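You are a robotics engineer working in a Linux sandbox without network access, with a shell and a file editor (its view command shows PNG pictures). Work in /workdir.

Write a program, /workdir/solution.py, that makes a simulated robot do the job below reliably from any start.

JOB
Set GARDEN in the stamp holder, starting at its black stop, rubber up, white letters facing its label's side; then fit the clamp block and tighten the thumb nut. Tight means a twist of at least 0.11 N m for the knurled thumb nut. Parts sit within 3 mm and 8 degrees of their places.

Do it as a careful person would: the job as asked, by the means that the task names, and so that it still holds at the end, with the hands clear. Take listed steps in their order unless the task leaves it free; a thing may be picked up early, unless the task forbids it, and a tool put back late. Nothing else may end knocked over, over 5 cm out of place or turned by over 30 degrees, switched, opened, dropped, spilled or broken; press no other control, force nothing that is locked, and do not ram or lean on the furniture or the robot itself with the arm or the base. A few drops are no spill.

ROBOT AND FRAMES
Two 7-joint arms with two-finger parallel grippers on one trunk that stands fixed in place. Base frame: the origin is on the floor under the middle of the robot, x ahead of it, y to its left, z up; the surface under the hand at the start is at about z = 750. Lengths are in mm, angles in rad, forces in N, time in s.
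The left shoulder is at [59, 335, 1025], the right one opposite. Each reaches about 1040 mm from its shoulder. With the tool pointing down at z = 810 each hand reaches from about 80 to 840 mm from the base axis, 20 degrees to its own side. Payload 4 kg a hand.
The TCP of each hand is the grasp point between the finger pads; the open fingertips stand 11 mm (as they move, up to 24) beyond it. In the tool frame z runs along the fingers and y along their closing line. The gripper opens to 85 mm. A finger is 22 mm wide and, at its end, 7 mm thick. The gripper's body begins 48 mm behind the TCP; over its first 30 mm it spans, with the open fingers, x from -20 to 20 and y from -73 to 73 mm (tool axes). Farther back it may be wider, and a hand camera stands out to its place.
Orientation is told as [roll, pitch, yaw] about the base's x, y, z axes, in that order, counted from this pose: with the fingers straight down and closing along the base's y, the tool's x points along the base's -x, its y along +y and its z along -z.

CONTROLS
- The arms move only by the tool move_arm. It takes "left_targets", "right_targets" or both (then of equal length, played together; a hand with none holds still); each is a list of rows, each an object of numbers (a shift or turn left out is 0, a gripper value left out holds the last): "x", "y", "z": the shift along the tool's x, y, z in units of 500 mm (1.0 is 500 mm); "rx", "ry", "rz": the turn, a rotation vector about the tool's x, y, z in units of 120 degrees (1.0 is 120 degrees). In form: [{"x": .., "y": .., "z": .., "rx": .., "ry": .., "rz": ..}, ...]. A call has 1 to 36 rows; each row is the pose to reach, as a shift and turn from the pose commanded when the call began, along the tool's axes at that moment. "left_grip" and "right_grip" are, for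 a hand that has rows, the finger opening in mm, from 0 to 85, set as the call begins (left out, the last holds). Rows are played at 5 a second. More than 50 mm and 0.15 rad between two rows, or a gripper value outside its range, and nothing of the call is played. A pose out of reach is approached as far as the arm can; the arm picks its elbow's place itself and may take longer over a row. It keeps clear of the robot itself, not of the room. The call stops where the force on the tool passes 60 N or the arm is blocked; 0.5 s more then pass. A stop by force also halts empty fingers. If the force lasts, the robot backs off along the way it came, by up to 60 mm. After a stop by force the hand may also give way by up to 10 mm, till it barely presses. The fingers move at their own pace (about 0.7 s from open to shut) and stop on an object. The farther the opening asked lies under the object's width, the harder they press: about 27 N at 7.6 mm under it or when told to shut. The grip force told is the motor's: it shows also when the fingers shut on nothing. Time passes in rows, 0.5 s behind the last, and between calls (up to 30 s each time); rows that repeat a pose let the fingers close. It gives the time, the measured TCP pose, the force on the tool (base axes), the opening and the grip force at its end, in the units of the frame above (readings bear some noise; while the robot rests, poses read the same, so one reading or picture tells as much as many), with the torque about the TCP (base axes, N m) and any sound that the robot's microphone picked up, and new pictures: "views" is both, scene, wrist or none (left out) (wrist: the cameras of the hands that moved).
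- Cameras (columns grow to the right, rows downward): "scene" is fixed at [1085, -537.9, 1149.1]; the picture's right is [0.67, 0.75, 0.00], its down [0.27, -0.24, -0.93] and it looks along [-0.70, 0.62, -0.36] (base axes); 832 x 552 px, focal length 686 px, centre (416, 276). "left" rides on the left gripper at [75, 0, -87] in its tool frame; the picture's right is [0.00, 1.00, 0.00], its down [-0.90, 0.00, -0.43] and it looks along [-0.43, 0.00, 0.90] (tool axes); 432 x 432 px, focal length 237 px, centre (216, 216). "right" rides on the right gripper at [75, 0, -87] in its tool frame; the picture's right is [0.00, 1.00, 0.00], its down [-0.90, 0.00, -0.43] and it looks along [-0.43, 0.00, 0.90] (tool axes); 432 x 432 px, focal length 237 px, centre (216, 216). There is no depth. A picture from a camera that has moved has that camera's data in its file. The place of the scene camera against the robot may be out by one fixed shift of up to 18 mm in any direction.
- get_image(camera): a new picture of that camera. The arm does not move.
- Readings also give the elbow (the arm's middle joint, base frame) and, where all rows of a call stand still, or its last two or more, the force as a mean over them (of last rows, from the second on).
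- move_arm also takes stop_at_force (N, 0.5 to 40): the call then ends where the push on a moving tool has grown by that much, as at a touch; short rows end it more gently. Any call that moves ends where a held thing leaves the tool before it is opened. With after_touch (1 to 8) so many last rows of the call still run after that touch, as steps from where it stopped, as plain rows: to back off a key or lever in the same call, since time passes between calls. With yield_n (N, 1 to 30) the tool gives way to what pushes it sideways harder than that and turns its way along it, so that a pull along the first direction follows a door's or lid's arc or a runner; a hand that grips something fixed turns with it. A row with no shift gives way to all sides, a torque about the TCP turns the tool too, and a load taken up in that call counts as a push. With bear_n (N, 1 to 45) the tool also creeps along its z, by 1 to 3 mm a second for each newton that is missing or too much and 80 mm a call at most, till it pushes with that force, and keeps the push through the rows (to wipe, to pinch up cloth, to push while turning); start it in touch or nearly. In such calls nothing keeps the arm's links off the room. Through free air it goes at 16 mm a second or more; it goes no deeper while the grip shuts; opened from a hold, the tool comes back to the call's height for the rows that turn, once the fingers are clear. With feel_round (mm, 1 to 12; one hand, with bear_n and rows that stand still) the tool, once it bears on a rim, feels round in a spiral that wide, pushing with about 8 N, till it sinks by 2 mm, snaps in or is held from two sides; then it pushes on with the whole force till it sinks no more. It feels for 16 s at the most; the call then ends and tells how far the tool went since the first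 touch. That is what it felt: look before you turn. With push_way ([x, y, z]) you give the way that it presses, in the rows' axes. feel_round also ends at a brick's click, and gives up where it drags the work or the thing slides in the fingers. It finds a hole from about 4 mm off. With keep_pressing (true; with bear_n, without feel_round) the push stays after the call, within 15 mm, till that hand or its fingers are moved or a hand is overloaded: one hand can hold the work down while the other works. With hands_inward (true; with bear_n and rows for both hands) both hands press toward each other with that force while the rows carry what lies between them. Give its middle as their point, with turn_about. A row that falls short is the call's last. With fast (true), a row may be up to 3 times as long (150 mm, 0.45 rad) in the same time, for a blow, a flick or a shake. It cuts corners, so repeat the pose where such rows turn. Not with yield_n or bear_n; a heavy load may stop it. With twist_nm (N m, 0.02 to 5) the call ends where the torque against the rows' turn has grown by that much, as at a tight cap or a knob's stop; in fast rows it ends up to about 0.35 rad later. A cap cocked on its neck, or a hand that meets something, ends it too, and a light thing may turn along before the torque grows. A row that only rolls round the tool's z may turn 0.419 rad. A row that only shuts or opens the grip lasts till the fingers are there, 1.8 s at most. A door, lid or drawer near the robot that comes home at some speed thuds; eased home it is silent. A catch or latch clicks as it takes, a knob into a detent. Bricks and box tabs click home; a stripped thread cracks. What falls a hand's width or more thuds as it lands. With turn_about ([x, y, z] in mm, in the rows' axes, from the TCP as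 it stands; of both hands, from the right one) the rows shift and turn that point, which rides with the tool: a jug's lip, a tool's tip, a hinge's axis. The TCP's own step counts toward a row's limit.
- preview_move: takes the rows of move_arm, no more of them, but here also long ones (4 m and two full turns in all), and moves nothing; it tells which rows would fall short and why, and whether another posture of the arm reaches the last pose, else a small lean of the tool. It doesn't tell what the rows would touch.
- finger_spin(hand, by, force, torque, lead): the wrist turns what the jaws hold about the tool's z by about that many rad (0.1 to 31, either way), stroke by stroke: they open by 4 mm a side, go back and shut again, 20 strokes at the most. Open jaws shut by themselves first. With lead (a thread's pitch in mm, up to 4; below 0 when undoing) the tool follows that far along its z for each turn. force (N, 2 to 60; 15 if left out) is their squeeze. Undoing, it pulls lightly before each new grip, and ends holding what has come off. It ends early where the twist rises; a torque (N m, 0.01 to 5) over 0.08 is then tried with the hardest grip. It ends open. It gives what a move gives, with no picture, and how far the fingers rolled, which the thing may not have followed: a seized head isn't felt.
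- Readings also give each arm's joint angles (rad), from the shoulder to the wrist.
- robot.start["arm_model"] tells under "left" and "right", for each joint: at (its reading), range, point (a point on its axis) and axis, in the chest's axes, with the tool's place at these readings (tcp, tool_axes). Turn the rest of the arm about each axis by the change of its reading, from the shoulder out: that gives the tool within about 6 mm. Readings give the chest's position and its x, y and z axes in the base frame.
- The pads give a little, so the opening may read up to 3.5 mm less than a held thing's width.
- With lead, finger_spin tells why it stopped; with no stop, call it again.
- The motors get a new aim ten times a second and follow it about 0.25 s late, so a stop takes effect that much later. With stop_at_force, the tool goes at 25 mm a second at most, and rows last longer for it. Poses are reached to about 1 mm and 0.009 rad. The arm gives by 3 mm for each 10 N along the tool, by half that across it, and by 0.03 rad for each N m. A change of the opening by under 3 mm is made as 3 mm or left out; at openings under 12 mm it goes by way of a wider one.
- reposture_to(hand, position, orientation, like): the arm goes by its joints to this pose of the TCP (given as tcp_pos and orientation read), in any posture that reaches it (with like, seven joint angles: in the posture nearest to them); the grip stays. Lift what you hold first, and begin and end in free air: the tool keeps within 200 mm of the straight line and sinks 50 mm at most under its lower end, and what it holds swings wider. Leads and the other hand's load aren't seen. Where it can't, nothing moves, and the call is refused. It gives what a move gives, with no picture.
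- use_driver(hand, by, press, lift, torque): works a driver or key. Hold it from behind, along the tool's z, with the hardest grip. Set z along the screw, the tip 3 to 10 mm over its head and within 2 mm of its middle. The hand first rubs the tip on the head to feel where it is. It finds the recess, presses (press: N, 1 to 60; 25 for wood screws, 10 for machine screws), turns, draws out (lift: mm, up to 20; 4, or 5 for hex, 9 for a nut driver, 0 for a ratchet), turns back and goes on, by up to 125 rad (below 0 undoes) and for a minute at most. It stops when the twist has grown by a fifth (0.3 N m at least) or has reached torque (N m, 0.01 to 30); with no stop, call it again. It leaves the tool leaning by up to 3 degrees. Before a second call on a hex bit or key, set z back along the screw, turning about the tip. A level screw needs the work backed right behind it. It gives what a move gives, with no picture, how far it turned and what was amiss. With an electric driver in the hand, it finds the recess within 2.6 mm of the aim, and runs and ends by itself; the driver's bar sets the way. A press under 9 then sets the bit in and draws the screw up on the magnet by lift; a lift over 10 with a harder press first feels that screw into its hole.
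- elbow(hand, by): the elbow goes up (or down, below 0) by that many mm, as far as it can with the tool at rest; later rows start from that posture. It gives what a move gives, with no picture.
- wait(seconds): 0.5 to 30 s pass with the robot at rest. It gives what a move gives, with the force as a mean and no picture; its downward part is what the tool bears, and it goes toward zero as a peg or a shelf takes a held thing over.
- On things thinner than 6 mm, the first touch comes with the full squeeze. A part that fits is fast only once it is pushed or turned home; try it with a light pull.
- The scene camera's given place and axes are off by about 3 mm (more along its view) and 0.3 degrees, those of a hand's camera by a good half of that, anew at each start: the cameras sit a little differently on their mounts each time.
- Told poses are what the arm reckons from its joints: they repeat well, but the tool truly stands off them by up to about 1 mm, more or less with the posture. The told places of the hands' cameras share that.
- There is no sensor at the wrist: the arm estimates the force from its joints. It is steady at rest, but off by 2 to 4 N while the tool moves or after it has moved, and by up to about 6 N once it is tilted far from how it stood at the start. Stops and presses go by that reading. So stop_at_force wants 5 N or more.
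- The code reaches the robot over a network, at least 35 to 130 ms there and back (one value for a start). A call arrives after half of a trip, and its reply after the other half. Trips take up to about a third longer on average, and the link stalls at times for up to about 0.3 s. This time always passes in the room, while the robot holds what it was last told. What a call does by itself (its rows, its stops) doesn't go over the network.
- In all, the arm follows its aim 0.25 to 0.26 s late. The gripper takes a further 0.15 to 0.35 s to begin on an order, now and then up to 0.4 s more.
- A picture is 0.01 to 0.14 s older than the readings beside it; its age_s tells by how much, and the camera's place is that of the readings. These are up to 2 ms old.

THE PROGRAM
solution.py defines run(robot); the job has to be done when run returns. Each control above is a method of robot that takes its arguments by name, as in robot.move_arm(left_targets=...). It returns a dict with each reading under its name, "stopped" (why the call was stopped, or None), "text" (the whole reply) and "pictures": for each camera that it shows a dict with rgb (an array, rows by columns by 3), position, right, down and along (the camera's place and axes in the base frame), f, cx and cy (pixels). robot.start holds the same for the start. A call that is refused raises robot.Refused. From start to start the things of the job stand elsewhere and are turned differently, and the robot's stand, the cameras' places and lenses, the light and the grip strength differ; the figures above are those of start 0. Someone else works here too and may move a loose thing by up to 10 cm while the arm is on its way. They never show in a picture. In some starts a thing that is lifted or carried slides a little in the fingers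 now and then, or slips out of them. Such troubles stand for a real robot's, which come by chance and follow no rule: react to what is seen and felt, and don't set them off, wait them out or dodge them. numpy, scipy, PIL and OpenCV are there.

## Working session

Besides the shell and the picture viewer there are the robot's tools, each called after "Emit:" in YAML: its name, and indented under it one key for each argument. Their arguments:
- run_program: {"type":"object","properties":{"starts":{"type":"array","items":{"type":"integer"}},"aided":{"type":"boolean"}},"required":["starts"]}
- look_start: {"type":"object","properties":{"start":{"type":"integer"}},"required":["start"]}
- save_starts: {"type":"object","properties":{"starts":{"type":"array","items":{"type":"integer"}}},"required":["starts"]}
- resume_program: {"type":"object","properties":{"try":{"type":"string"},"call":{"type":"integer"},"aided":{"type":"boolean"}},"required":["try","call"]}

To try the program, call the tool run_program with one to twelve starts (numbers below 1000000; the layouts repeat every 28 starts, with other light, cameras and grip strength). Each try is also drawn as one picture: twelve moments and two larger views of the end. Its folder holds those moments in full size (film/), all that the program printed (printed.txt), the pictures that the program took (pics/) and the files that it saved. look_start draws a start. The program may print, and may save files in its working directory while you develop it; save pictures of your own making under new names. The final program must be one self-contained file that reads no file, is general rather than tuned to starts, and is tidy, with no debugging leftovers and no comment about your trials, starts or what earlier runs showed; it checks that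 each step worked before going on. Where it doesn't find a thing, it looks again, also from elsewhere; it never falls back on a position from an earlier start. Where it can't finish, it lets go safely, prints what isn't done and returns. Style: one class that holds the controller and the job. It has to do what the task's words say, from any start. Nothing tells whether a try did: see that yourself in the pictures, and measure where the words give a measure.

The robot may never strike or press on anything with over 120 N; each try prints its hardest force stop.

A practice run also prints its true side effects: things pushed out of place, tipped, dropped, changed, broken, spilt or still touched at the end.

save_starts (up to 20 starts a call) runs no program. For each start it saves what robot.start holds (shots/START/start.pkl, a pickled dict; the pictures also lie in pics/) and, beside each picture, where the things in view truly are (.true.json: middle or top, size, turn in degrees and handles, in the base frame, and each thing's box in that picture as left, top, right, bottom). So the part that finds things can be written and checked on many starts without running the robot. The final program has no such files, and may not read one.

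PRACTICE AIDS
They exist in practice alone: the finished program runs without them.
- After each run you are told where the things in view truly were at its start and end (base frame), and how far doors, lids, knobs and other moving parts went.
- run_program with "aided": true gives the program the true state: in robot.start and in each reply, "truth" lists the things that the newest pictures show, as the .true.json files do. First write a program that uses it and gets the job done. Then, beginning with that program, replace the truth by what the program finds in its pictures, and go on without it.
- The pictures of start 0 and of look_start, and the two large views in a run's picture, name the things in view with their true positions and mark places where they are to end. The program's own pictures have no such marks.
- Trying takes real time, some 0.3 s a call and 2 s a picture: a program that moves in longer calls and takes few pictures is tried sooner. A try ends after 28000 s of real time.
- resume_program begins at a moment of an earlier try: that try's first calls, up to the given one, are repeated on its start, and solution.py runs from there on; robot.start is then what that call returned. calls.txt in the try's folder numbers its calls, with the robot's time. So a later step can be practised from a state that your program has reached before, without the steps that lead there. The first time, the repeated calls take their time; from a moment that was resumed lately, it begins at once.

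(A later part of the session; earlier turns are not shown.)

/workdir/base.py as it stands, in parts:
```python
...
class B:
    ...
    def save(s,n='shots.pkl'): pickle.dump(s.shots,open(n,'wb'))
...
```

View /tmp/m1.png

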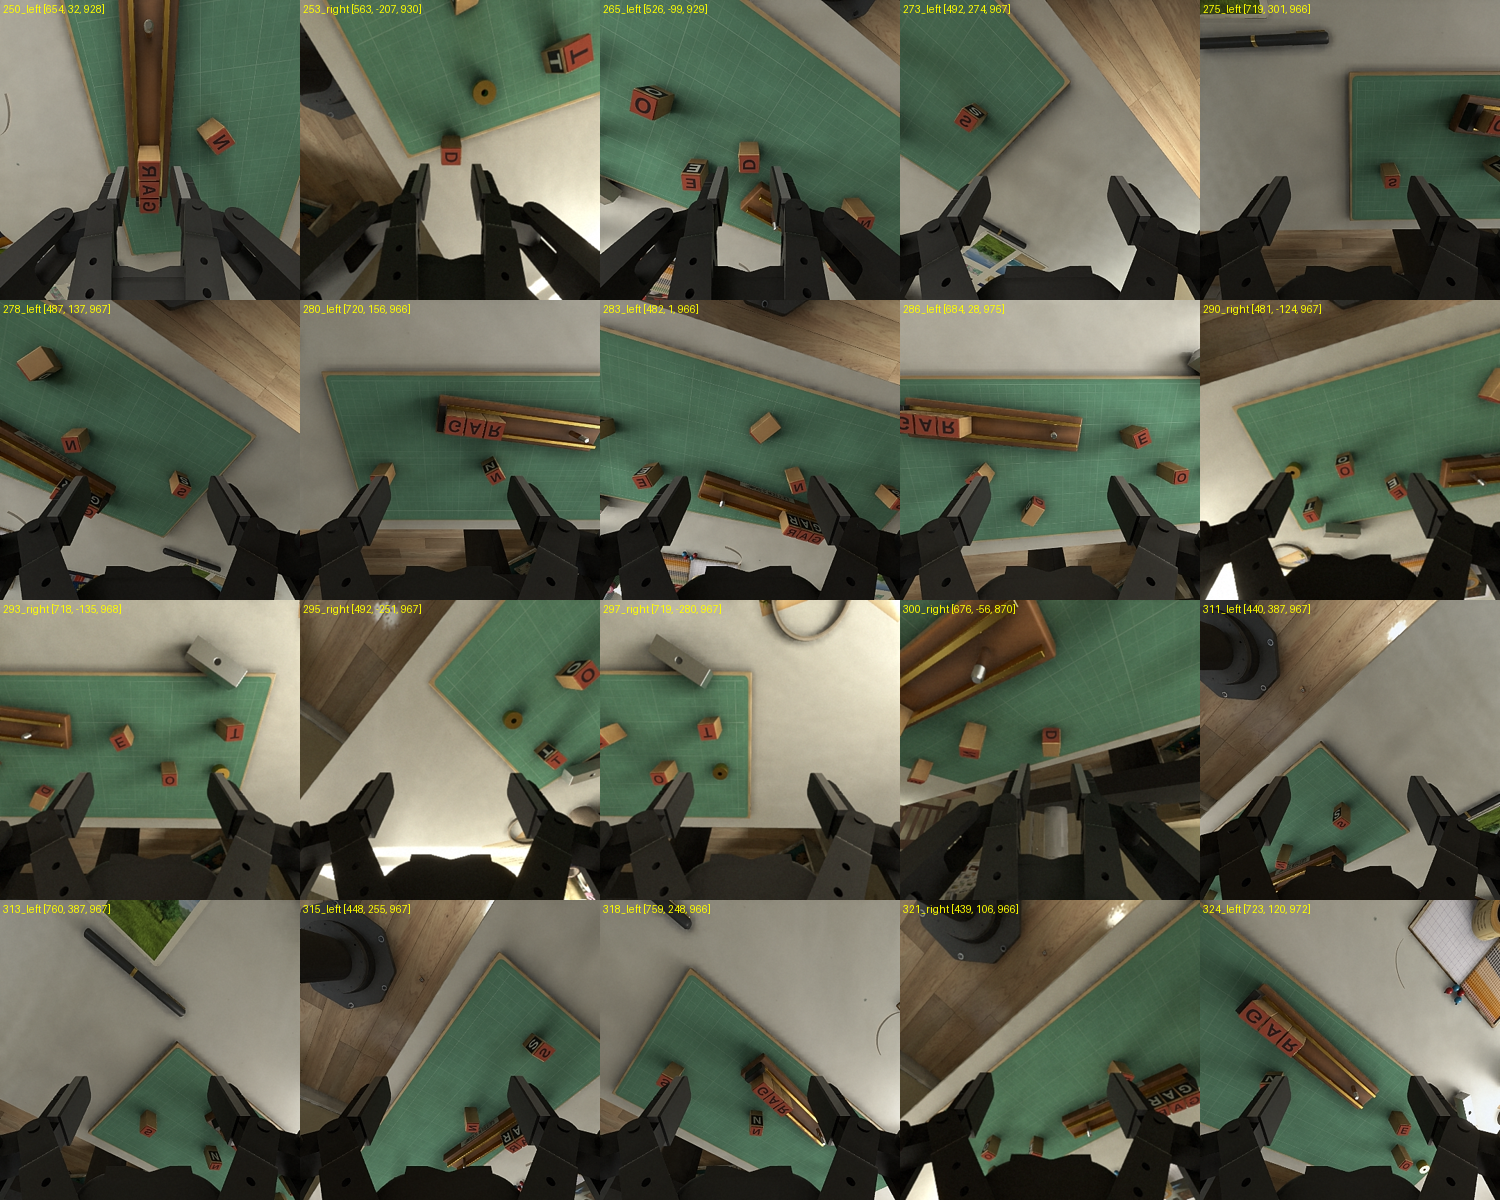

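Emit:
run_program:
  starts: [14001,14003,14004,14005,14006,14008]

```text
start 14001: the program ran to its end; ended at 894 s after 320 calls; force stops 0; side effects: none; picture: runs/034_start14001/film.png
truly, at the start (base frame, mm): stamp holder middle [537.0, 75.0, 779.0], turned -125.0 degrees; letter g block middle [558.0, -112.0, 775.0], turned 178.0 degrees; letter a block middle [629.0, -97.0, 775.0], turned -35.0 degrees; letter r block middle [673.0, 268.0, 775.0], turned -13.0 degrees; letter d block middle [486.0, -48.0, 775.0], turned -153.0 degrees; letter e block middle [745.0, 169.0, 760.0], turned -89.0 degrees; letter n block middle [621.0, 320.0, 775.0], turned -46.0 degrees; clamp block middle [723.0, 6.0, 766.0], turned 152.0 degrees; knurled thumb nut middle [522.0, 265.0, 765.0], turned 24.0 degrees; letter s block middle [581.0, 267.0, 775.0], turned -84.0 degrees; pen cap middle [749.0, 390.0, 756.0], turned -88.0 degrees; letter o block middle [596.0, -137.0, 775.0], turned -84.0 degrees; black journal pen middle [747.0, 444.0, 755.0], turned -88.0 degrees; letter t block middle [663.0, -205.0, 775.0], turned -81.0 degrees; meadow sticker photo middle [816.0, 473.0, 751.0], turned -90.0 degrees; green craft board middle [600.0, 33.0, 754.0], turned -88.0 degrees
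truly, at the end (base frame, mm): stamp holder middle [537.0, 76.0, 779.0], turned -126.0 degrees; letter g block middle [583.0, 141.0, 789.0], turned -126.0 degrees; letter a block middle [572.0, 124.0, 789.0], turned -126.0 degrees; letter r block middle [560.0, 108.0, 789.0], turned -126.0 degrees; letter d block middle [548.0, 92.0, 789.0], turned -126.0 degrees; letter e block middle [536.0, 76.0, 789.0], turned -126.0 degrees; letter n block middle [525.0, 60.0, 789.0], turned -126.0 degrees; clamp block middle [500.0, 24.0, 781.0], turned 55.0 degrees; knurled thumb nut middle [499.0, 24.0, 796.0], turned 111.0 degrees; letter s block middle [581.0, 267.0, 775.0], turned -84.0 degrees
truly, parts that move: bead page marker turns from -100 (shut) to 100 (open) degrees: 0.4 at the start, 0.4 to 0.4 on the way, 0.4 at the end; bead page marker turns from -100 (shut) to 100 (open) degrees: 0.4 at the start, 0.4 to 0.4 on the way, 0.4 at the end; bead page marker turns from -100 (shut) to 100 (open) degrees: 0.4 at the start, 0.4 to 0.4 on the way, 0.4 at the end; squared page turns from 0 (shut) to 180 (open) degrees: 180 at the start, 180 to 180 on the way, 180 at the end; journal front cover turns from 0 (shut) to 180 (open) degrees: 180 at the start, 180 to 180 on the way, 180 at the end
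Looking again: the clamp is not where it was.
Looking again: the nut is not in the fingers.
GARDEN is set and clamped, and the nut is tight.

start 14003: the program ran to its end; ended at 916 s after 339 calls; force stops 0; side effects: none; picture: runs/034_start14003/film.png
truly, at the start (base frame, mm): stamp holder middle [701.0, -50.0, 779.0], turned -17.0 degrees; letter g block middle [572.0, 9.0, 775.0], turned -47.0 degrees; letter a block middle [703.0, 273.0, 775.0], turned 172.0 degrees; letter r block middle [748.0, 97.0, 760.0], turned -93.0 degrees; letter d block middle [715.0, -183.0, 775.0], turned 51.0 degrees; letter e block middle [603.0, 136.0, 775.0], turned 110.0 degrees; letter n block middle [670.0, 149.0, 775.0], turned -157.0 degrees; clamp block middle [565.0, 183.0, 767.0], turned 3.0 degrees; knurled thumb nut middle [534.0, -171.0, 765.0], turned 159.0 degrees; letter o block middle [588.0, -145.0, 775.0], turned -86.0 degrees; letter t block middle [653.0, -215.0, 775.0], turned -83.0 degrees; letter s block middle [586.0, 260.0, 775.0], turned -86.0 degrees; green craft board middle [597.0, 25.0, 754.0], turned -90.0 degrees
truly, at the end (base frame, mm): stamp holder middle [658.0, -46.0, 779.0], turned -76.0 degrees; letter g block middle [638.0, 31.0, 789.0], turned -76.0 degrees; letter a block middle [643.0, 12.0, 789.0], turned -76.0 degrees; letter r block middle [648.0, -8.0, 789.0], turned -76.0 degrees; letter d block middle [654.0, -27.0, 789.0], turned -76.0 degrees; letter e block middle [659.0, -46.0, 789.0], turned -76.0 degrees; letter n block middle [663.0, -66.0, 789.0], turned -76.0 degrees; clamp block middle [674.0, -108.0, 781.0], turned 104.0 degrees; knurled thumb nut middle [674.0, -108.0,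 796.0], turned -162.0 degrees; letter s block middle [585.0, 259.0, 775.0], turned -86.0 degrees
truly, parts that move: bead page marker turns from -100 (shut) to 100 (open) degrees: 0.4 at the start, 0.4 to 0.4 on the way, 0.4 at the end; bead page marker turns from -100 (shut) to 100 (open) degrees: 0.4 at the start, 0.4 to 0.4 on the way, 0.4 at the end; bead page marker turns from -100 (shut) to 100 (open) degrees: 0.4 at the start, 0.4 to 0.4 on the way, 0.4 at the end; journal front cover turns from 0 (shut) to 180 (open) degrees: 180 at the start, 180 to 180 on the way, 180 at the end
Looking again: the D is not in the fingers.
GARDEN is set and clamped, and the nut is tight.

start 14004: the program ran to its end; ended at 669 s after 242 calls; force stops 0; side effects: none; picture: runs/034_start14004/film.png
truly, at the start (base frame, mm): stamp holder middle [665.0, -108.0, 779.0], turned 92.0 degrees; letter g block middle [707.0, -299.0, 775.0], turned -164.0 degrees; letter a block middle [633.0, 223.0, 775.0], turned -179.0 degrees; letter r block middle [715.0, 43.0, 775.0], turned 27.0 degrees; letter d block middle [524.0, -242.0, 775.0], turned -54.0 degrees; letter e block middle [690.0, 219.0, 775.0], turned -98.0 degrees; letter n block middle [590.0, -72.0, 775.0], turned 16.0 degrees; clamp block middle [625.0, 53.0, 767.0], turned -148.0 degrees; knurled thumb nut middle [495.0, -48.0, 765.0], turned 112.0 degrees; letter o block middle [590.0, -210.0, 775.0], turned -86.0 degrees; letter t block middle [655.0, -280.0, 775.0], turned -83.0 degrees; letter s block middle [590.0, 195.0, 775.0], turned -86.0 degrees; green craft board middle [600.0, -40.0, 754.0], turned -90.0 degrees; double-sided tape roll middle [788.0, -388.0, 754.0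], turned 177.0 degrees; wide script tape roll middle [825.0, -301.0, 770.0], turned -121.0 degrees
truly, at the end (base frame, mm): stamp holder middle [652.0, -87.0, 779.0], turned 100.0 degrees; letter g block middle [666.0, -166.0, 789.0], turned 100.0 degrees; letter a block middle [662.0, -146.0, 789.0], turned 100.0 degrees; letter r block middle [659.0, -127.0, 789.0], turned 100.0 degrees; letter d block middle [656.0, -107.0, 789.0], turned 100.0 degrees; letter e block middle [653.0, -87.0, 789.0], turned 100.0 degrees; letter n block middle [649.0, -67.0, 789.0], turned 100.0 degrees; clamp block middle [641.0, -24.0, 781.0], turned 99.0 degrees; knurled thumb nut middle [641.0, -24.0, 796.0], turned 85.0 degrees
truly, parts that move: bead page marker turns from -100 (shut) to 100 (open) degrees: 0.4 at the start, 0.4 to 0.4 on the way, 0.4 at the end; bead page marker turns from -100 (shut) to 100 (open) degrees: 0.4 at the start, 0.4 to 0.4 on the way, 0.4 at the end; bead page marker turns from -100 (shut) to 100 (open) degrees: 0.4 at the start, 0.4 to 0.4 on the way, 0.4 at the end
GARDEN is set and clamped, and the nut is tight.

start 14005: the program ran to its end; ended at 713 s after 247 calls; force stops 0; side effects: none; picture: runs/034_start14005/film.png
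truly, at the start (base frame, mm): stamp holder middle [651.0, 7.0, 779.0], turned -89.0 degrees; letter g block middle [494.0, -272.0, 775.0], turned -104.0 degrees; letter a block middle [563.0, 85.0, 775.0], turned 179.0 degrees; letter r block middle [516.0, -179.0, 775.0], turned -104.0 degrees; letter d block middle [587.0, -29.0, 775.0], turned 124.0 degrees; letter e block middle [691.0, 254.0, 775.0], turned 103.0 degrees; letter n block middle [741.0, -32.0, 760.0], turned 13.0 degrees; clamp block middle [511.0, -133.0, 767.0], turned -19.0 degrees; knurled thumb nut middle [537.0, 155.0, 765.0], turned 73.0 degrees; letter s block middle [588.0, 238.0, 775.0], turned -85.0 degrees; letter o block middle [593.0, -167.0, 775.0], turned -85.0 degrees; green craft board middle [601.0, 3.0, 754.0], turned -89.0 degrees; letter t block middle [659.0, -236.0, 775.0], turned -82.0 degrees
truly, at the end (base frame, mm): stamp holder middle [648.0, 7.0, 779.0], turned -89.0 degrees; letter g block middle [647.0, 87.0, 789.0], turned -89.0 degrees; letter a block middle [647.0, 67.0, 789.0], turned -89.0 degrees; letter r block middle [647.0, 47.0, 789.0], turned -89.0 degrees; letter d block middle [647.0, 27.0, 789.0], turned -89.0 degrees; letter e block middle [648.0, 7.0, 789.0], turned -89.0 degrees; letter n block middle [648.0, -13.0, 789.0], turned -89.0 degrees; clamp block middle [649.0, -57.0, 781.0], turned 91.0 degrees; knurled thumb nut middle [649.0, -57.0, 796.0], turned -107.0 degrees; letter s block middle [588.0, 238.0, 775.0], turned -85.0 degrees
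truly, parts that move: bead page marker turns from -100 (shut) to 100 (open) degrees: 0.4 at the start, 0.4 to 0.4 on the way, 0.4 at the end; bead page marker turns from -100 (shut) to 100 (open) degrees: 0.4 at the start, 0.4 to 0.4 on the way, 0.4 at the end; bead page marker turns from -100 (shut) to 100 (open) degrees: 0.4 at the start, 0.4 to 0.4 on the way, 0.4 at the end
GARDEN is set and clamped, and the nut is tight.

start 14006: the program ran to its end; ended at 587 s after 212 calls; force stops 0; side effects: none; picture: runs/034_start14006/film.png
truly, at the start (base frame, mm): stamp holder middle [650.0, -87.0, 779.0], turned -90.0 degrees; letter g block middle [703.0, -97.0, 775.0], turned -57.0 degrees; letter a block middle [710.0, -155.0, 775.0], turned 160.0 degrees; letter r block middle [493.0, -295.0, 775.0], turned -106.0 degrees; letter d block middle [510.0, -191.0, 775.0], turned -13.0 degrees; letter e block middle [664.0, -225.0, 775.0], turned -114.0 degrees; letter n block middle [604.0, -37.0, 775.0], turned 100.0 degrees; clamp block middle [503.0, -131.0, 767.0], turned 44.0 degrees; knurled thumb nut middle [515.0, -391.0, 761.0], turned -2.0 degrees; letter o block middle [590.0, -260.0, 775.0], turned -86.0 degrees; letter t block middle [655.0, -330.0, 775.0], turned -83.0 degrees; letter s block middle [590.0, 145.0, 775.0], turned -86.0 degrees; green craft board middle [600.0, -90.0, 754.0], turned -90.0 degrees; double-sided tape roll middle [788.0, -438.0, 754.0], turned 177.0 degrees; wide script tape roll middle [825.0, -351.0, 770.0], turned -121.0 degrees
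truly, at the end (base frame, mm): stamp holder middle [648.0, -83.0, 779.0], turned -91.0 degrees; letter g block middle [650.0, -3.0, 789.0], turned -91.0 degrees; letter a block middle [649.0, -23.0, 789.0], turned -91.0 degrees; letter r block middle [649.0, -43.0, 789.0], turned -91.0 degrees; letter d block middle [648.0, -63.0, 789.0], turned -91.0 degrees; letter e block middle [648.0, -83.0, 789.0], turned -91.0 degrees; letter n block middle [648.0, -103.0, 789.0], turned -91.0 degrees; clamp block middle [648.0, -146.0, 781.0], turned 89.0 degrees; knurled thumb nut middle [647.0, -147.0, 796.0], turned 173.0 degrees; letter t block middle [654.0, -330.0, 775.0], turned -83.0 degrees; letter o block middle [589.0, -260.0, 775.0], turned -86.0 degrees
truly, parts that move: checked page turns from 0 (shut) to 180 (open) degrees: -0 at the start, -0 to -0 on the way, -0 at the end; tea-stained page turns from 0 (shut) to 180 (open) degrees: -0 at the start, -0 to -0 on the way, -0 at the end; bead page marker turns from -100 (shut) to 100 (open) degrees: 0.4 at the start, 0.4 to 0.4 on the way, 0.4 at the end; bead page marker turns from -100 (shut) to 100 (open) degrees: 0.4 at the start, 0.4 to 0.4 on the way, 0.4 at the end; bead page marker turns from -100 (shut) to 100 (open) degrees: 0.4 at the start, 0.4 to 0.4 on the way, 0.4 at the end; squared page turns from 0 (shut) to 180 (open) degrees: 180 at the start, 180 to 180 on the way, 180 at the end; blue page turns from 0 (shut) to 180 (open) degrees: -0 at the start, -0 to -0 on the way, -0 at the end; journal front cover turns from 0 (shut) to 180 (open) degrees: 180 at the start, 180 to 180 on the way, 180 at the end
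GARDEN is set and clamped, and the nut is tight.

start 14008: the program ran to its end; ended at 842 s after 315 calls; force stops 0; side effects: none; picture: runs/034_start14008/film.png
truly, at the start (base frame, mm): stamp holder middle [707.0, -108.0, 779.0], turned 175.0 degrees; letter g block middle [528.0, -380.0, 775.0], turned -85.0 degrees; letter a block middle [698.0, 56.0, 775.0], turned 113.0 degrees; letter r block middle [551.0, -293.0, 775.0], turned -174.0 degrees; letter d block middle [524.0, -142.0, 775.0], turned 24.0 degrees; letter e block middle [497.0, -54.0, 775.0], turned -99.0 degrees; letter n block middle [571.0, -134.0, 775.0], turned -156.0 degrees; clamp block middle [459.0, -203.0, 760.0], turned -90.0 degrees; knurled thumb nut middle [668.0, -401.0, 760.0], turned -172.0 degrees; letter o block middle [593.0, -262.0, 775.0], turned -87.0 degrees; letter s block middle [598.0, 143.0, 775.0], turned -87.0 degrees; letter t block middle [657.0, -333.0, 775.0], turned -84.0 degrees; green craft board middle [605.0, -92.0, 754.0], turned -91.0 degrees; pen cap middle [749.0, 240.0, 756.0], turned -88.0 degrees; double-sided tape roll middle [788.0, -438.0, 754.0], turned 177.0 degrees; wide script tape roll middle [825.0, -351.0, 770.0], turned -121.0 degrees
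truly, at the end (base frame, mm): stamp holder middle [658.0, -95.0, 779.0], turned 108.0 degrees; letter g block middle [682.0, -172.0, 789.0], turned 108.0 degrees; letter a block middle [676.0, -152.0, 789.0], turned 108.0 degrees; letter r block middle [670.0, -133.0, 789.0], turned 108.0 degrees; letter d block middle [664.0, -114.0, 789.0], turned 108.0 degrees; letter e block middle [658.0, -95.0, 789.0], turned 108.0 degrees; letter n block middle [652.0, -76.0, 789.0], turned 108.0 degrees; clamp block middle [639.0, -35.0, 781.0], turned 108.0 degrees; knurled thumb nut middle [638.0, -34.0, 796.0], turned -32.0 degrees
truly, parts that move: bead page marker turns from -100 (shut) to 100 (open) degrees: 0.4 at the start, 0.4 to 0.4 on the way, 0.4 at the end; bead page marker turns from -100 (shut) to 100 (open) degrees: 0.4 at the start, 0.4 to 0.4 on the way, 0.4 at the end; bead page marker turns from -100 (shut) to 100 (open) degrees: 0.4 at the start, 0.4 to 0.4 on the way, 0.4 at the end
Looking again: the nut is not in the fingers.
GARDEN is set and clamped, and the nut is tight.
```

View /workdir/runs/034_start14001/film.png

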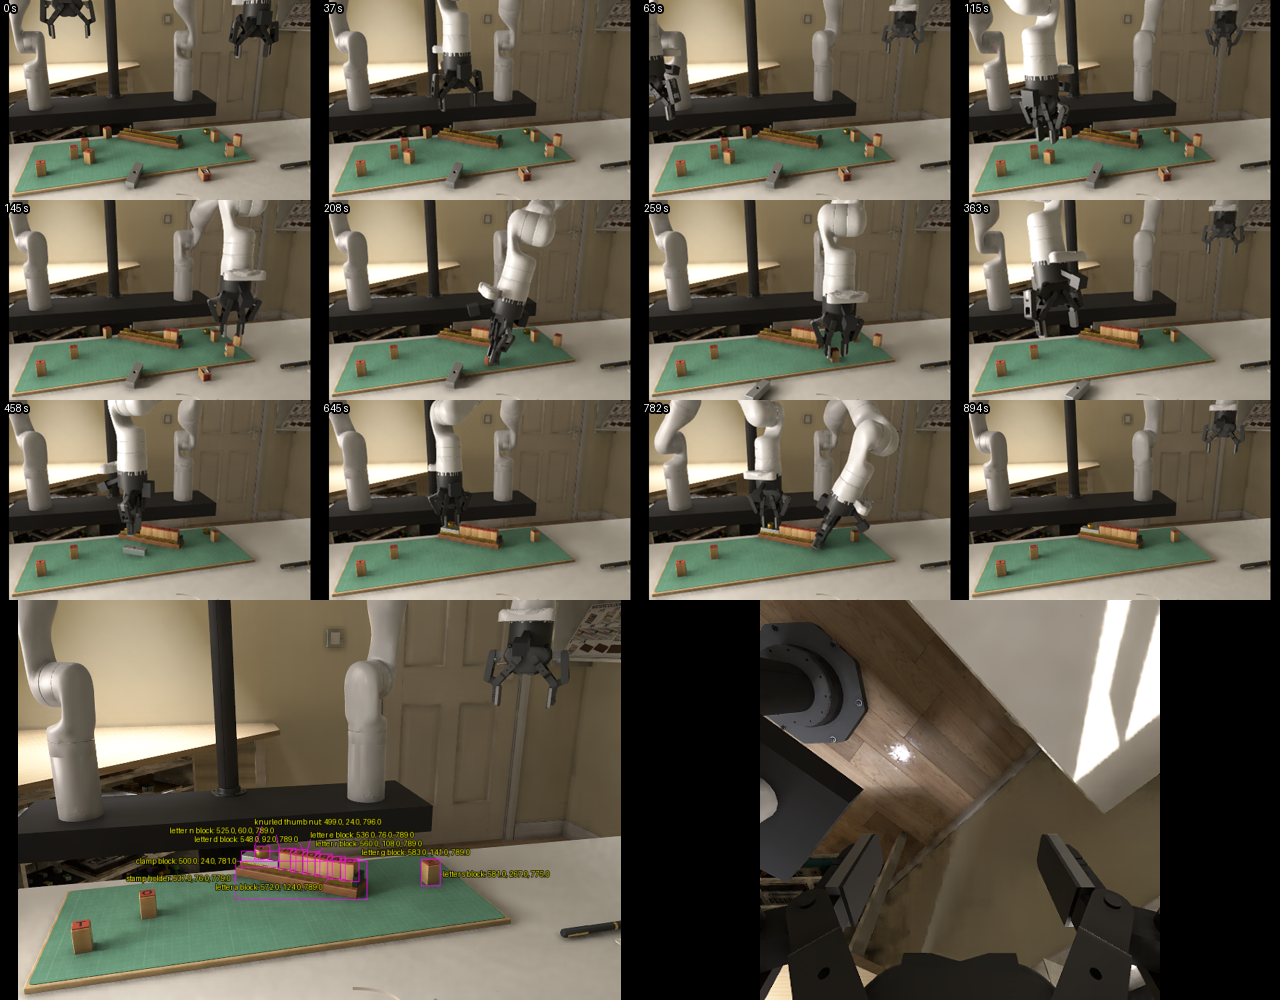

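```bash
cd /workdir; grep -n "STOP_X\|STUD_X\|FLOOR_Z\|SAFE_Z\|BOARD_SIZE\|^SIZES" src/a_geom.py src/b_models.py | head -20; cat > /tmp/last.py <<'E'
import sys,glob,json,os
from PIL import Image, ImageDraw
runs=sys.argv[2:]
S=360
im=Image.new('RGB',(S*4,S*((len(runs)+1)//2)))
for k,r in enumerate(runs):
    ps=sorted(glob.glob(f'runs/{r}/pics/*.png'),key=lambda p:int(os.path.basename(p).split('_')[0]))[-2:]
    for j,p in enumerate(ps):
        q=Image.open(p).resize((S,S)); ImageDraw.Draw(q).text((3,3),r,fill=(255,255,0)); im.paste(q,(((k%2)*2+j)*S,(k//2)*S))
im.save(sys.argv[1])
E
python3 /tmp/last.py /tmp/m2.png 034_start14001 034_start14003 034_start14004 034_start14005 034_start14006 034_start14008
```

```text
src/a_geom.py:22:BOARD_SIZE = np.array([580.0, 235.0, 9.0])
src/a_geom.py:23:BOARD_Z = TABLE_Z + BOARD_SIZE[2]
src/a_geom.py:24:SAFE_Z = BOARD_Z + 58.0
src/a_geom.py:28:SIZES = {"block": (20.0, 20.0, 33.0), "clamp": (64.0, 20.0, 17.0), "nut": (21.5, 21.5, 12.7),
src/a_geom.py:29:         "holder": (200.0, 44.0, 40.0), "board": tuple(BOARD_SIZE)}
src/a_geom.py:30:FLOOR_Z, RAIL_Z, STOP_Z, STUD_Z = -6.0, 2.3, 10.2, 20.0
src/a_geom.py:31:STOP_X, STUD_X = -90.5, 63.6
src/a_geom.py:185:def raised(tools, points, way=Z, height=SAFE_Z):
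src/b_models.py:119:    base = [(-x, -y, -z), (x, y, FLOOR_Z)]
src/b_models.py:120:    rails = [[(STOP_X, low, FLOOR_Z), (96, low + RAIL, RAIL_Z)] for low in (-outer, inner)]
src/b_models.py:121:    stop = [(STOP_X - 7.7, -outer, FLOOR_Z), (STOP_X, outer, STOP_Z)]
src/b_models.py:122:    stud = [(STUD_X - 2, -2, FLOOR_Z), (STUD_X + 2, 2, STUD_Z)]
src/b_models.py:125:    edges += rim_edges(STUD_X * X + STUD_Z * Z, 2.7, 1, 6)
src/b_models.py:127:    paint = patch("brown", Z, along, (-18, 0, 18), [FLOOR_Z])
src/b_models.py:129:    paint += patch("dark", Z, [STOP_X - 4], (-9, -3, 3, 9), [STOP_Z])
src/b_models.py:131:                    outline_edges(STUD_X * X, 3, (11, 14, 17), 12))
```

View /tmp/m2.png

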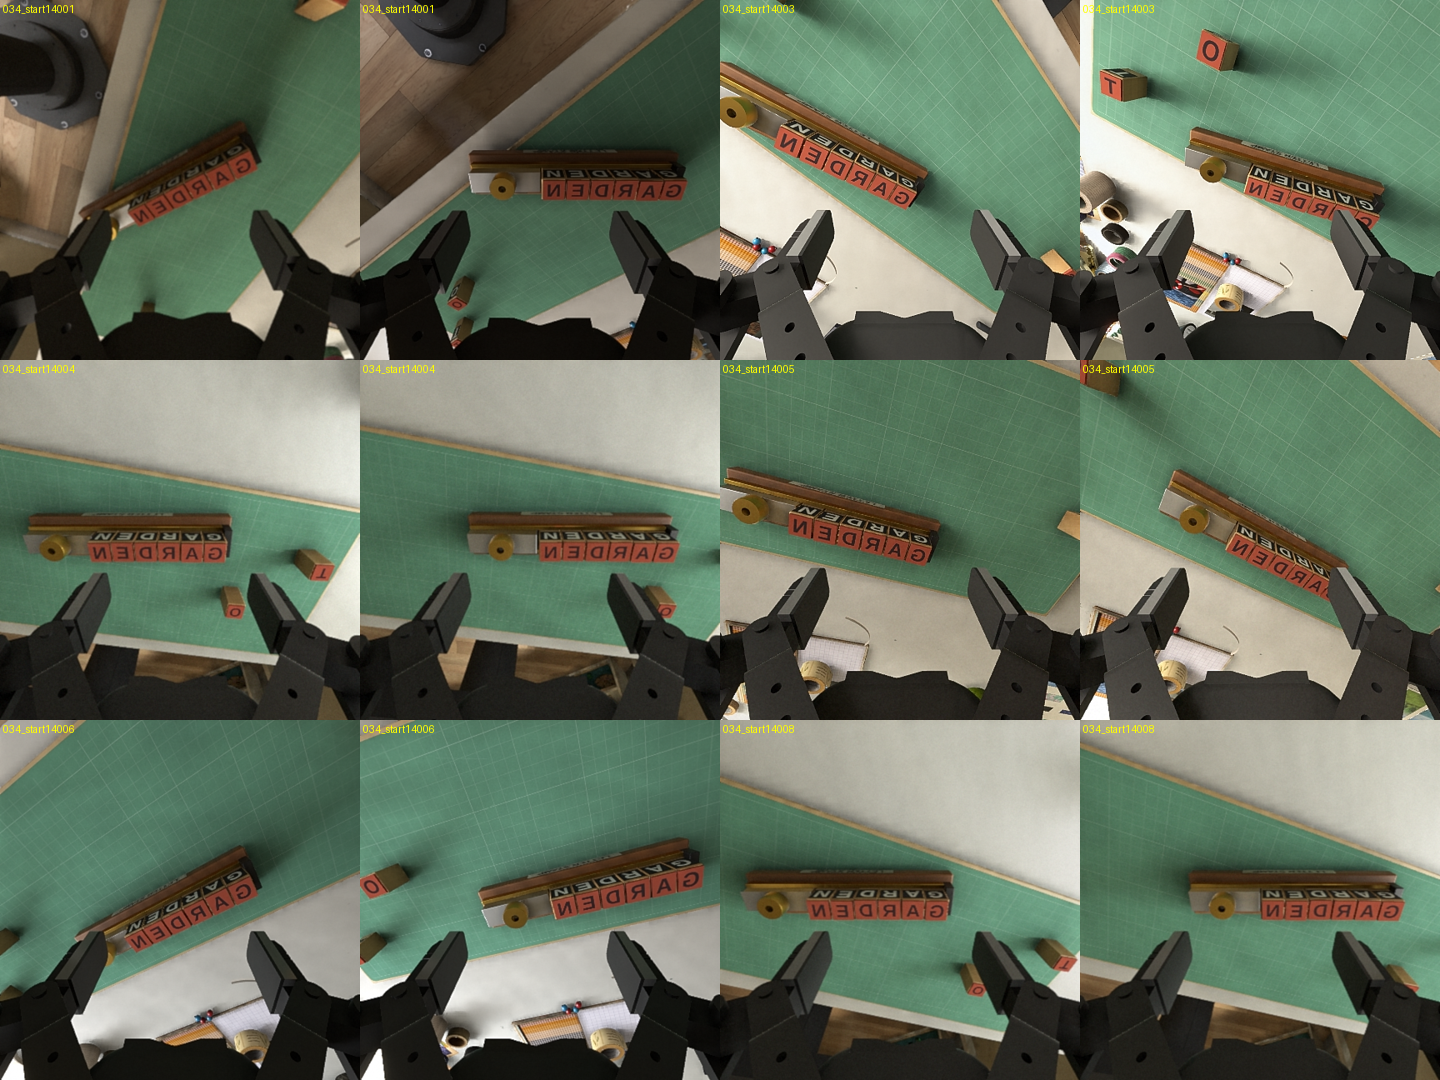

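```bash
cd /workdir; cat p1.py; echo ------; cat p12.py; echo -----; cat build.sh; cat ed.py
```

```text
from lib import *
import os
arms=pickle.load(open('arms.pkl','rb'))
for a in arms.values(): a.shunned=[]
L=pickle.load(open('data/layouts.pk','rb'))
print({k:(len(g.poses),g.final.sum()) for k,g in GRASPS.items()},len(STEADYING.poses),[len(x) for x in gripper_skin(19.8)])

yaw=lambda p:round(np.degrees(np.arctan2(p[1,0],p[0,0])))
lean=lambda t:round(np.degrees(np.arccos(np.clip(-t[2,2],-1,1))))
for s in map(int,sys.argv[1:]) if sys.argv[1:] else range(28):
    T=true_parts(L[s]);t0=time.time()
    B=T.pop('board').pose if 'board' in T else pose_of((650,60,754.5),turn(Z,-np.pi/2))
    F={n:p for k,p,n in pickle.load(open(f'data/found{s}.pk','rb'))[2]} if os.path.exists(f'data/found{s}.pk') else {}
    for n,p in T.items():
        if p.tilt and n in F and np.linalg.norm((F[n]-p.pose)[:3,3])<5: p.pose=F[n]
        else:
            a=p.pose[:3,:3]
            if p.tilt>80: a=a@(turn(Y,np.pi/2) if p.kind=='block' else ON_SIDE)
            p.pose=settle(p.kind,B,p.pose[None,:2,3],a[None])[0]
    H=T['holder'];out=[]
    rel=relief_of(B,[p for p in T.values() if p is not H],45);last=relief_of(B,[T[n] for n in 'OST' if n in T],45)
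    ok=np.isfinite(work_costs(arms,rel,H.pose[None],22)[0]+tightening_costs(arms,last,H.pose[None],22).min())
    if not ok:
        G,c=work_poses(arms,rel,last,H)
        m=plan_move(arms,rel,H,G,grasp_costs(arms,rel,GRASPS['holder'],G)+c[:,None,None])
        if m is None: print(s,'NO HOLDER MOVE',np.isfinite(c).sum());continue
        out.append(f'H{H.pose[:2,3].round()}{yaw(H.pose)}>{m.end[:2,3].round()}{yaw(m.end)} {m.hand[0]}{lean(m.end@m.grasp)} x{(m.grasp@[0,0,22,1])[0]:.0f} c{m.cost:.1f} n{np.isfinite(c).sum()}');H.pose=m.end
    for n in ORDER:
        if n not in T: continue
        p=T[n];o=n[:2]+':'
        for i in range(5):
            G=H.pose@place_of(n)@SYMMETRIES[p.kind]
            m=plan_move(arms,relief_of(B,[q for q in T.values() if q is not p],45),p,G,seating_costs(arms,p.kind,G))
            if m is None: o+='FAIL';break
            o+=m.hand[0]+(f'{lean(m.start@m.grasp)}/{lean(m.end@m.grasp)}' if not m.last else f'{m.cost:.1f}');p.pose=m.end
            if m.last: break
        out.append(o)
    print(s,*out,f'{time.time()-t0:.0f}s')
------
from lib import *
exec(open('src/f_job.py').read())
rng=np.random.default_rng(int(sys.argv[1]));r=pickle.load(open('shots/12/start.pkl','rb'));chest=pose_of(r["chest position"], np.transpose(r["chest axes"]))
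runs=sorted(p.split('/')[-1] for p in glob.glob('runs/02[14]_*'));t0=time.time();n=0;bad=0
while time.time()-t0<540:
    run=runs[rng.integers(len(runs))];shot(run,0);import lib;i=rng.integers(14,len(lib._S)-4);s,v,P=shot(run,i)
    if s['held']: continue
    for rep in range(4):
        S=StampSetter.__new__(StampSetter);S.held=None;S.arms={h:arm_geometry(r["arm_model"][h],chest) for h in HANDS};S.board=part_of('board',s['board']);S.parts=list(P.values())
        k=len(S.seated())
        if k==8: break
        p=P[ORDER[k]];old=p.pose;H=P['holder'].pose
        while True:
            rest=RESTS[p.kind][rng.integers(len(RESTS[p.kind]))][0];ax=turn(Z,rng.uniform(0,6.3))@rest
            mode=rng.integers(3)
            if mode==0: xy=apply(S.board.pose,np.array([rng.uniform(-380,380),rng.uniform(-200,200),0]))[:2]
            else: xy=apply(H,np.array([rng.uniform(-130,130),rng.choice([-1,1])*rng.uniform(30,55),0]))[:2]
            p.pose=settle(p.kind,S.board.pose,xy[None],ax[None])[0];pts=apply(p.pose,SKINS[p.kind][::7])
            if xy[0]>S.board.pose[0,3]-145 and not any(inside(o,pts,0.7).any() for o in S.parts if o is not p): break
        goals=H@place_of(p.name)@upright_turns(p.kind);n+=1
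        try: S.plan(p,goals,seating_costs(S.arms,p.kind,goals))
        except Trouble:
            bad+=1;near=sorted((round(float(np.linalg.norm((o.pose-p.pose)[:2,3]))),o.name) for o in S.parts if o is not p and o.kind!='holder')[:2]
            print(run,i,p.name,p.pose[:3,3].round(),'up',p.pose[2,:3].round(1),'in holder',(inverse(H)@p.pose)[:2,3].round(),'edge %.0f'%past_edge(S.board.pose,xy)[0],near,flush=True)
        p.pose=old
print(n,bad)
-----
#!/bin/bash
cd /workdir; cat src/[a-f]_*.py > final.py; if [ "$1" = final ]; then cp final.py solution.py; else cat final.py dev.py $1 > solution.py; fi; python3 -c "import solution" && wc -l final.py
def sub(f,a,b,n=1):
    f='/workdir/src/'+{'a':'a_geom','b':'b_models','c':'c_vision','d':'d_find','e':'e_plan','f':'f_job'}[f]+'.py' if len(f)==1 else f
    s=open(f).read(); assert a in s,(f,a); open(f,'w').write(s.replace(a,b) if n==0 else s.replace(a,b,n))
```

```bash
cd /workdir; export OMP_NUM_THREADS=1; head -20 lib.py; sed -e "s/if not m.last else f'{m.cost:.1f}');p.pose=m.end/if not m.last else f'{m.cost:.1f}');p.pose=m.end;RX+=[m.end[0,3]-B[0,3]]*(not m.last);NM+=1/" -e "s/^yaw=lambda/RX=[];NM=0\nyaw=lambda/" p1.py > p13.py; echo "print(NM,len(RX),np.sort(np.round(RX)).astype(int).tolist())" >> p13.py; (python3 p13.py $(seq 0 13) > /tmp/a0.txt &  python3 p13.py $(seq 14 27) > /tmp/a1.txt; wait); cat /tmp/a0.txt /tmp/a1.txt
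```

```text
import pickle,glob,time,sys
for f in ('a_geom','b_models','c_vision','d_find','e_plan'): exec(compile(open(f'/workdir/src/{f}.py').read(),f,'exec'))
np.set_printoptions(precision=2,suppress=True,linewidth=170)
def load(path,idx=None):
    S=pickle.load(open(path if isinstance(path,str) else f'/workdir/data/{path}.pkl','rb'))
    if idx is not None: S=[S[i] for i in idx]
    V=[view_of(s['pic'],s['cam'],np.eye(4),[(s['tool'],gripper_boxes(s['width'])[:9])]) for s in S]
    return S,V
KIND={'letter':'block','clamp':'clamp','knurled':'nut','stamp':'holder','green':'board'}
def true_parts(truth):
    out={}
    for n,t in truth.items():
        k=KIND.get(n.split()[0])
        if k and ('board' not in n or 'craft' in n) and (k!='board' or 'board' in n):
            p=part_of(k,pose_of(t['centre'],turn(Z,np.radians(t['yaw']))));p.tilt=t['tilt'];p.name=n.split()[1].upper() if k=='block' else k;p.true=p.pose.copy();out[p.name]=p
    return out
def draw(view,parts,k=2):
    im=cv2.resize(view.rgb[...,::-1].clip(0,255).astype(np.uint8),None,fx=k,fy=k,interpolation=cv2.INTER_CUBIC)
    for p in parts:
        m=edge_matches(p,view,parts,1.5)
{'block': (384, np.int64(2)), 'clamp': (288, np.int64(2)), 'nut': (192, np.int64(2)), 'holder': (192, np.int64(2))} 8 [528, 394]
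0 H[ 679. -134.]38>[631. -89.]83 r0 x0 c1.8 n591 G:l15/15r0.0 A:l0/0r0.0 R:r0.0 D:r0.1 E:l0/0r0.0 N:r0.0 cl:r0.0 nu:r0.0 22s
1 G:l0.3 A:r0.8 R:l0.0 D:l0.0 E:l15/15r55/35l0.0 N:l0.0 cl:l13/25l0.0 nu:l0.1 12s
2 H[624.  99.]-175>[602. 100.]-115 l0 x0 c1.7 n584 G:l0.3 A:l0.7 R:l0.1 D:l0.1 E:l0.2 N:l0.0 cl:l0.1 nu:l-0.0 7s
3 H[701. -49.]-17>[657. -51.]-77 l15 x-0 c2.3 n577 G:l0.0 A:l0.8 R:l15/15r35/55r0.2 D:r27/35r0.1 E:l0/0r0.0 N:l0/0r0.0 cl:l0/0r-0.0 nu:r0.1 33s
4 H[ 665. -108.]92>[652. -84.]100 r0 x0 c1.3 n598 G:r0.3 A:l0/0r0.0 R:l15/15r0.0 D:r0.1 E:l0/0r0.0 N:r0.0 cl:l0.3 nu:r0.0 23s
5 G:r15/15l0.0 A:l0.3 R:l0.4 D:l0.5 E:l0.3 N:r15/15r35/55r0.2 cl:r0.1 nu:r0.3 15s
6 G:r1.3 A:r0.5 R:r0.2 D:r0.1 E:r0.2 N:l0/0r0.0 cl:r0.1 nu:r0.4 6s
7 G:l0/0r0.0 A:l0.6 R:l15/15r0.2 D:r0.4 E:l0.1 N:l0/0r35/55l0.0 cl:l0.0 nu:l-0.0 22s
8 H[ 707. -108.]175>[657. -89.]108 r15 x0 c2.2 n600 G:r0.1 A:l15/15r0.0 R:r0.4 D:r0.1 E:r0.3 N:r0.3 cl:l35/55r0.0 nu:r15/15l55/35r-0.0 17s
9 H[751. 171.]-100>[638. 120.]-108 l0 x0 c2.5 n600 G:l0.0 A:l0.9 R:r0/0l0.0 D:r0/0l0.0 E:l0.7 N:l15/15l0.0 cl:l0.6 nu:l0.0 20s
10 G:r15/15l0.0 A:l0.4 R:r15/15l0.0 D:r1.4 E:l0.3 N:l15/15l0.5 cl:r0.2 nu:r0.3 13s
11 H[746. 217.]166>[694. 224.]84 l15 x0 c2.6 n600 G:l0.6 A:l0.0 R:l0.0 D:r15/15l0.0 E:l0.0 N:l25/25l0.0 cl:r15/15l0.0 nu:l0.0 18s
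12 G:r0.3 A:r0.6 R:r0.0 D:l10/15r0.0 E:r0.2 N:r0.0 cl:r0.7 nu:r0.0 6s
13 H[628. -89.]57>[626. -86.]80 r0 x0 c0.8 n600 G:r0.6 A:l0/0r0.0 R:r0.1 D:r0/0r35/55r0.0 E:r0.5 N:l0.6 cl:r0.2 nu:r-0.0 23s
152 40 [-89, -85, -84, -55, -55, -45, -45, -45, -45, -45, -45, -45, -45, -44, -44, -35, -35, -35, -35, -35, -34, -34, -25, -25, -15, -15, -15, -15, -15, -5, -5, -5, 6, 15, 35, 51, 65, 80, 80, 85]
{'block': (384, np.int64(2)), 'clamp': (288, np.int64(2)), 'nut': (192, np.int64(2)), 'holder': (192, np.int64(2))} 8 [528, 394]
14 G:l0.0 A:l0.3 R:l0.2 D:r15/15r35/55l0.3 E:l0.4 N:l0.8 cl:l21/25r0.4 nu:r0.4 13s
15 H[721. -62.]173>[615. -90.]106 r15 x-12 c3.6 n328 G:r1.2 A:l15/15r0.5 R:l15/15r0.6 D:r0.0 E:l35/35r55/35r1.0 N:l0.6 cl:l0.2 nu:r-0.0 17s
16 H[620.  53.]8>[656.  48.]60 l0 x-12 c2.5 n588 G:l15/15r35/55l0.0 A:l0.0 R:l0.0 D:l0.3 E:l0.0 N:l0.0 cl:r31/35l0.1 nu:l0.2 18s
17 H[712. 114.]-53>[660.  46.]-90 l15 x-0 c2.2 n600 G:r15/15l35/55l0.0 A:l0.0 R:l0.0 D:r0/0l0.0 E:r0/0l0.1 N:l0.8 cl:r29/35r0.3 nu:r0.3 29s
18 G:l0.1 A:l0.0 R:l15/15l0.0 D:l0.5 E:l0/0l0.0 N:l0.0 cl:l0.2 nu:l0.0 10s
19 H[637. -37.]50>[634. -36.]80 r0 x0 c1.0 n592 G:r0.2 A:l0.8 R:l0/0r0.0 D:r0/0l35/55r0.1 E:r0.0 N:r0.1 cl:l0.1 nu:l0.1 24s
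20 H[ 699. -130.]-56>[ 676. -147.]-78 r0 x0 c1.2 n600 G:r0.0 A:r0.4 R:r0.0 D:r0.0 E:l0/0r55/35r0.0 N:r0.5 cl:r0.1 nu:r0.0 18s
21 H[684. -22.]86>[655. -54.]86 r15 x-0 c1.7 n511 G:r0.7 A:l15/15r0.0 R:r0.0 D:r0.1 E:r0.4 N:r0.6 cl:l0.3 nu:l15/15l55/35l0.4 15s
22 H[648. 100.]-13>[607. 130.]-88 l0 x0 c2.2 n600 G:r0/0r35/55l0.0 A:l0.0 R:r0/0l0.0 D:l0.6 E:l0.0 N:l0.0 cl:r0.3 nu:l0.1 19s
23 H[619. 133.]179>[546.  65.]127 l0 x0 c2.3 n586 G:r0.0 A:l0.3 R:r0.0 D:r0/0l35/55r0.0 E:l0.3 N:r0.3 cl:r0.3 nu:r0.3 18s
24 H[685. 142.]-170>[645. 108.]-110 l0 x0 c2.0 n600 G:l0.0 A:l0.5 R:l0.2 D:l0.3 E:l0.1 N:l0.4 cl:l0.1 nu:l0.1 7s
25 H[726.  -8.]17>[659. -44.]84 r15 x-0 c2.6 n596 G:r0.9 A:r0.0 R:r0.4 D:r0/0l35/55r0.0 E:l15/15r0.1 N:l0.6 cl:r0.7 nu:r0.7 20s
26 H[ 731. -116.]93>[636.   4.]94 r35 x10 c4.4 n596 G:r0.7 A:l1.5 R:r0.0 D:r0.0 E:l0.2 N:l0.1 cl:l0.0 nu:l0.1 7s
27 H[697. 160.]56>[673. 152.]78 l0 x0 c1.1 n600 G:r0/0l0.0 A:l0.0 R:l0.0 D:l0.0 E:l0.1 N:l0.2 cl:r12/25l0.0 nu:l0.0 14s
147 35 [-87, -85, -85, -85, -85, -58, -45, -45, -45, -45, -45, -45, -45, -43, -25, -25, -25, -22, -22, -15, -5, -5, -5, -4, 5, 15, 15, 15, 17, 36, 36, 65, 85, 85, 94]
```

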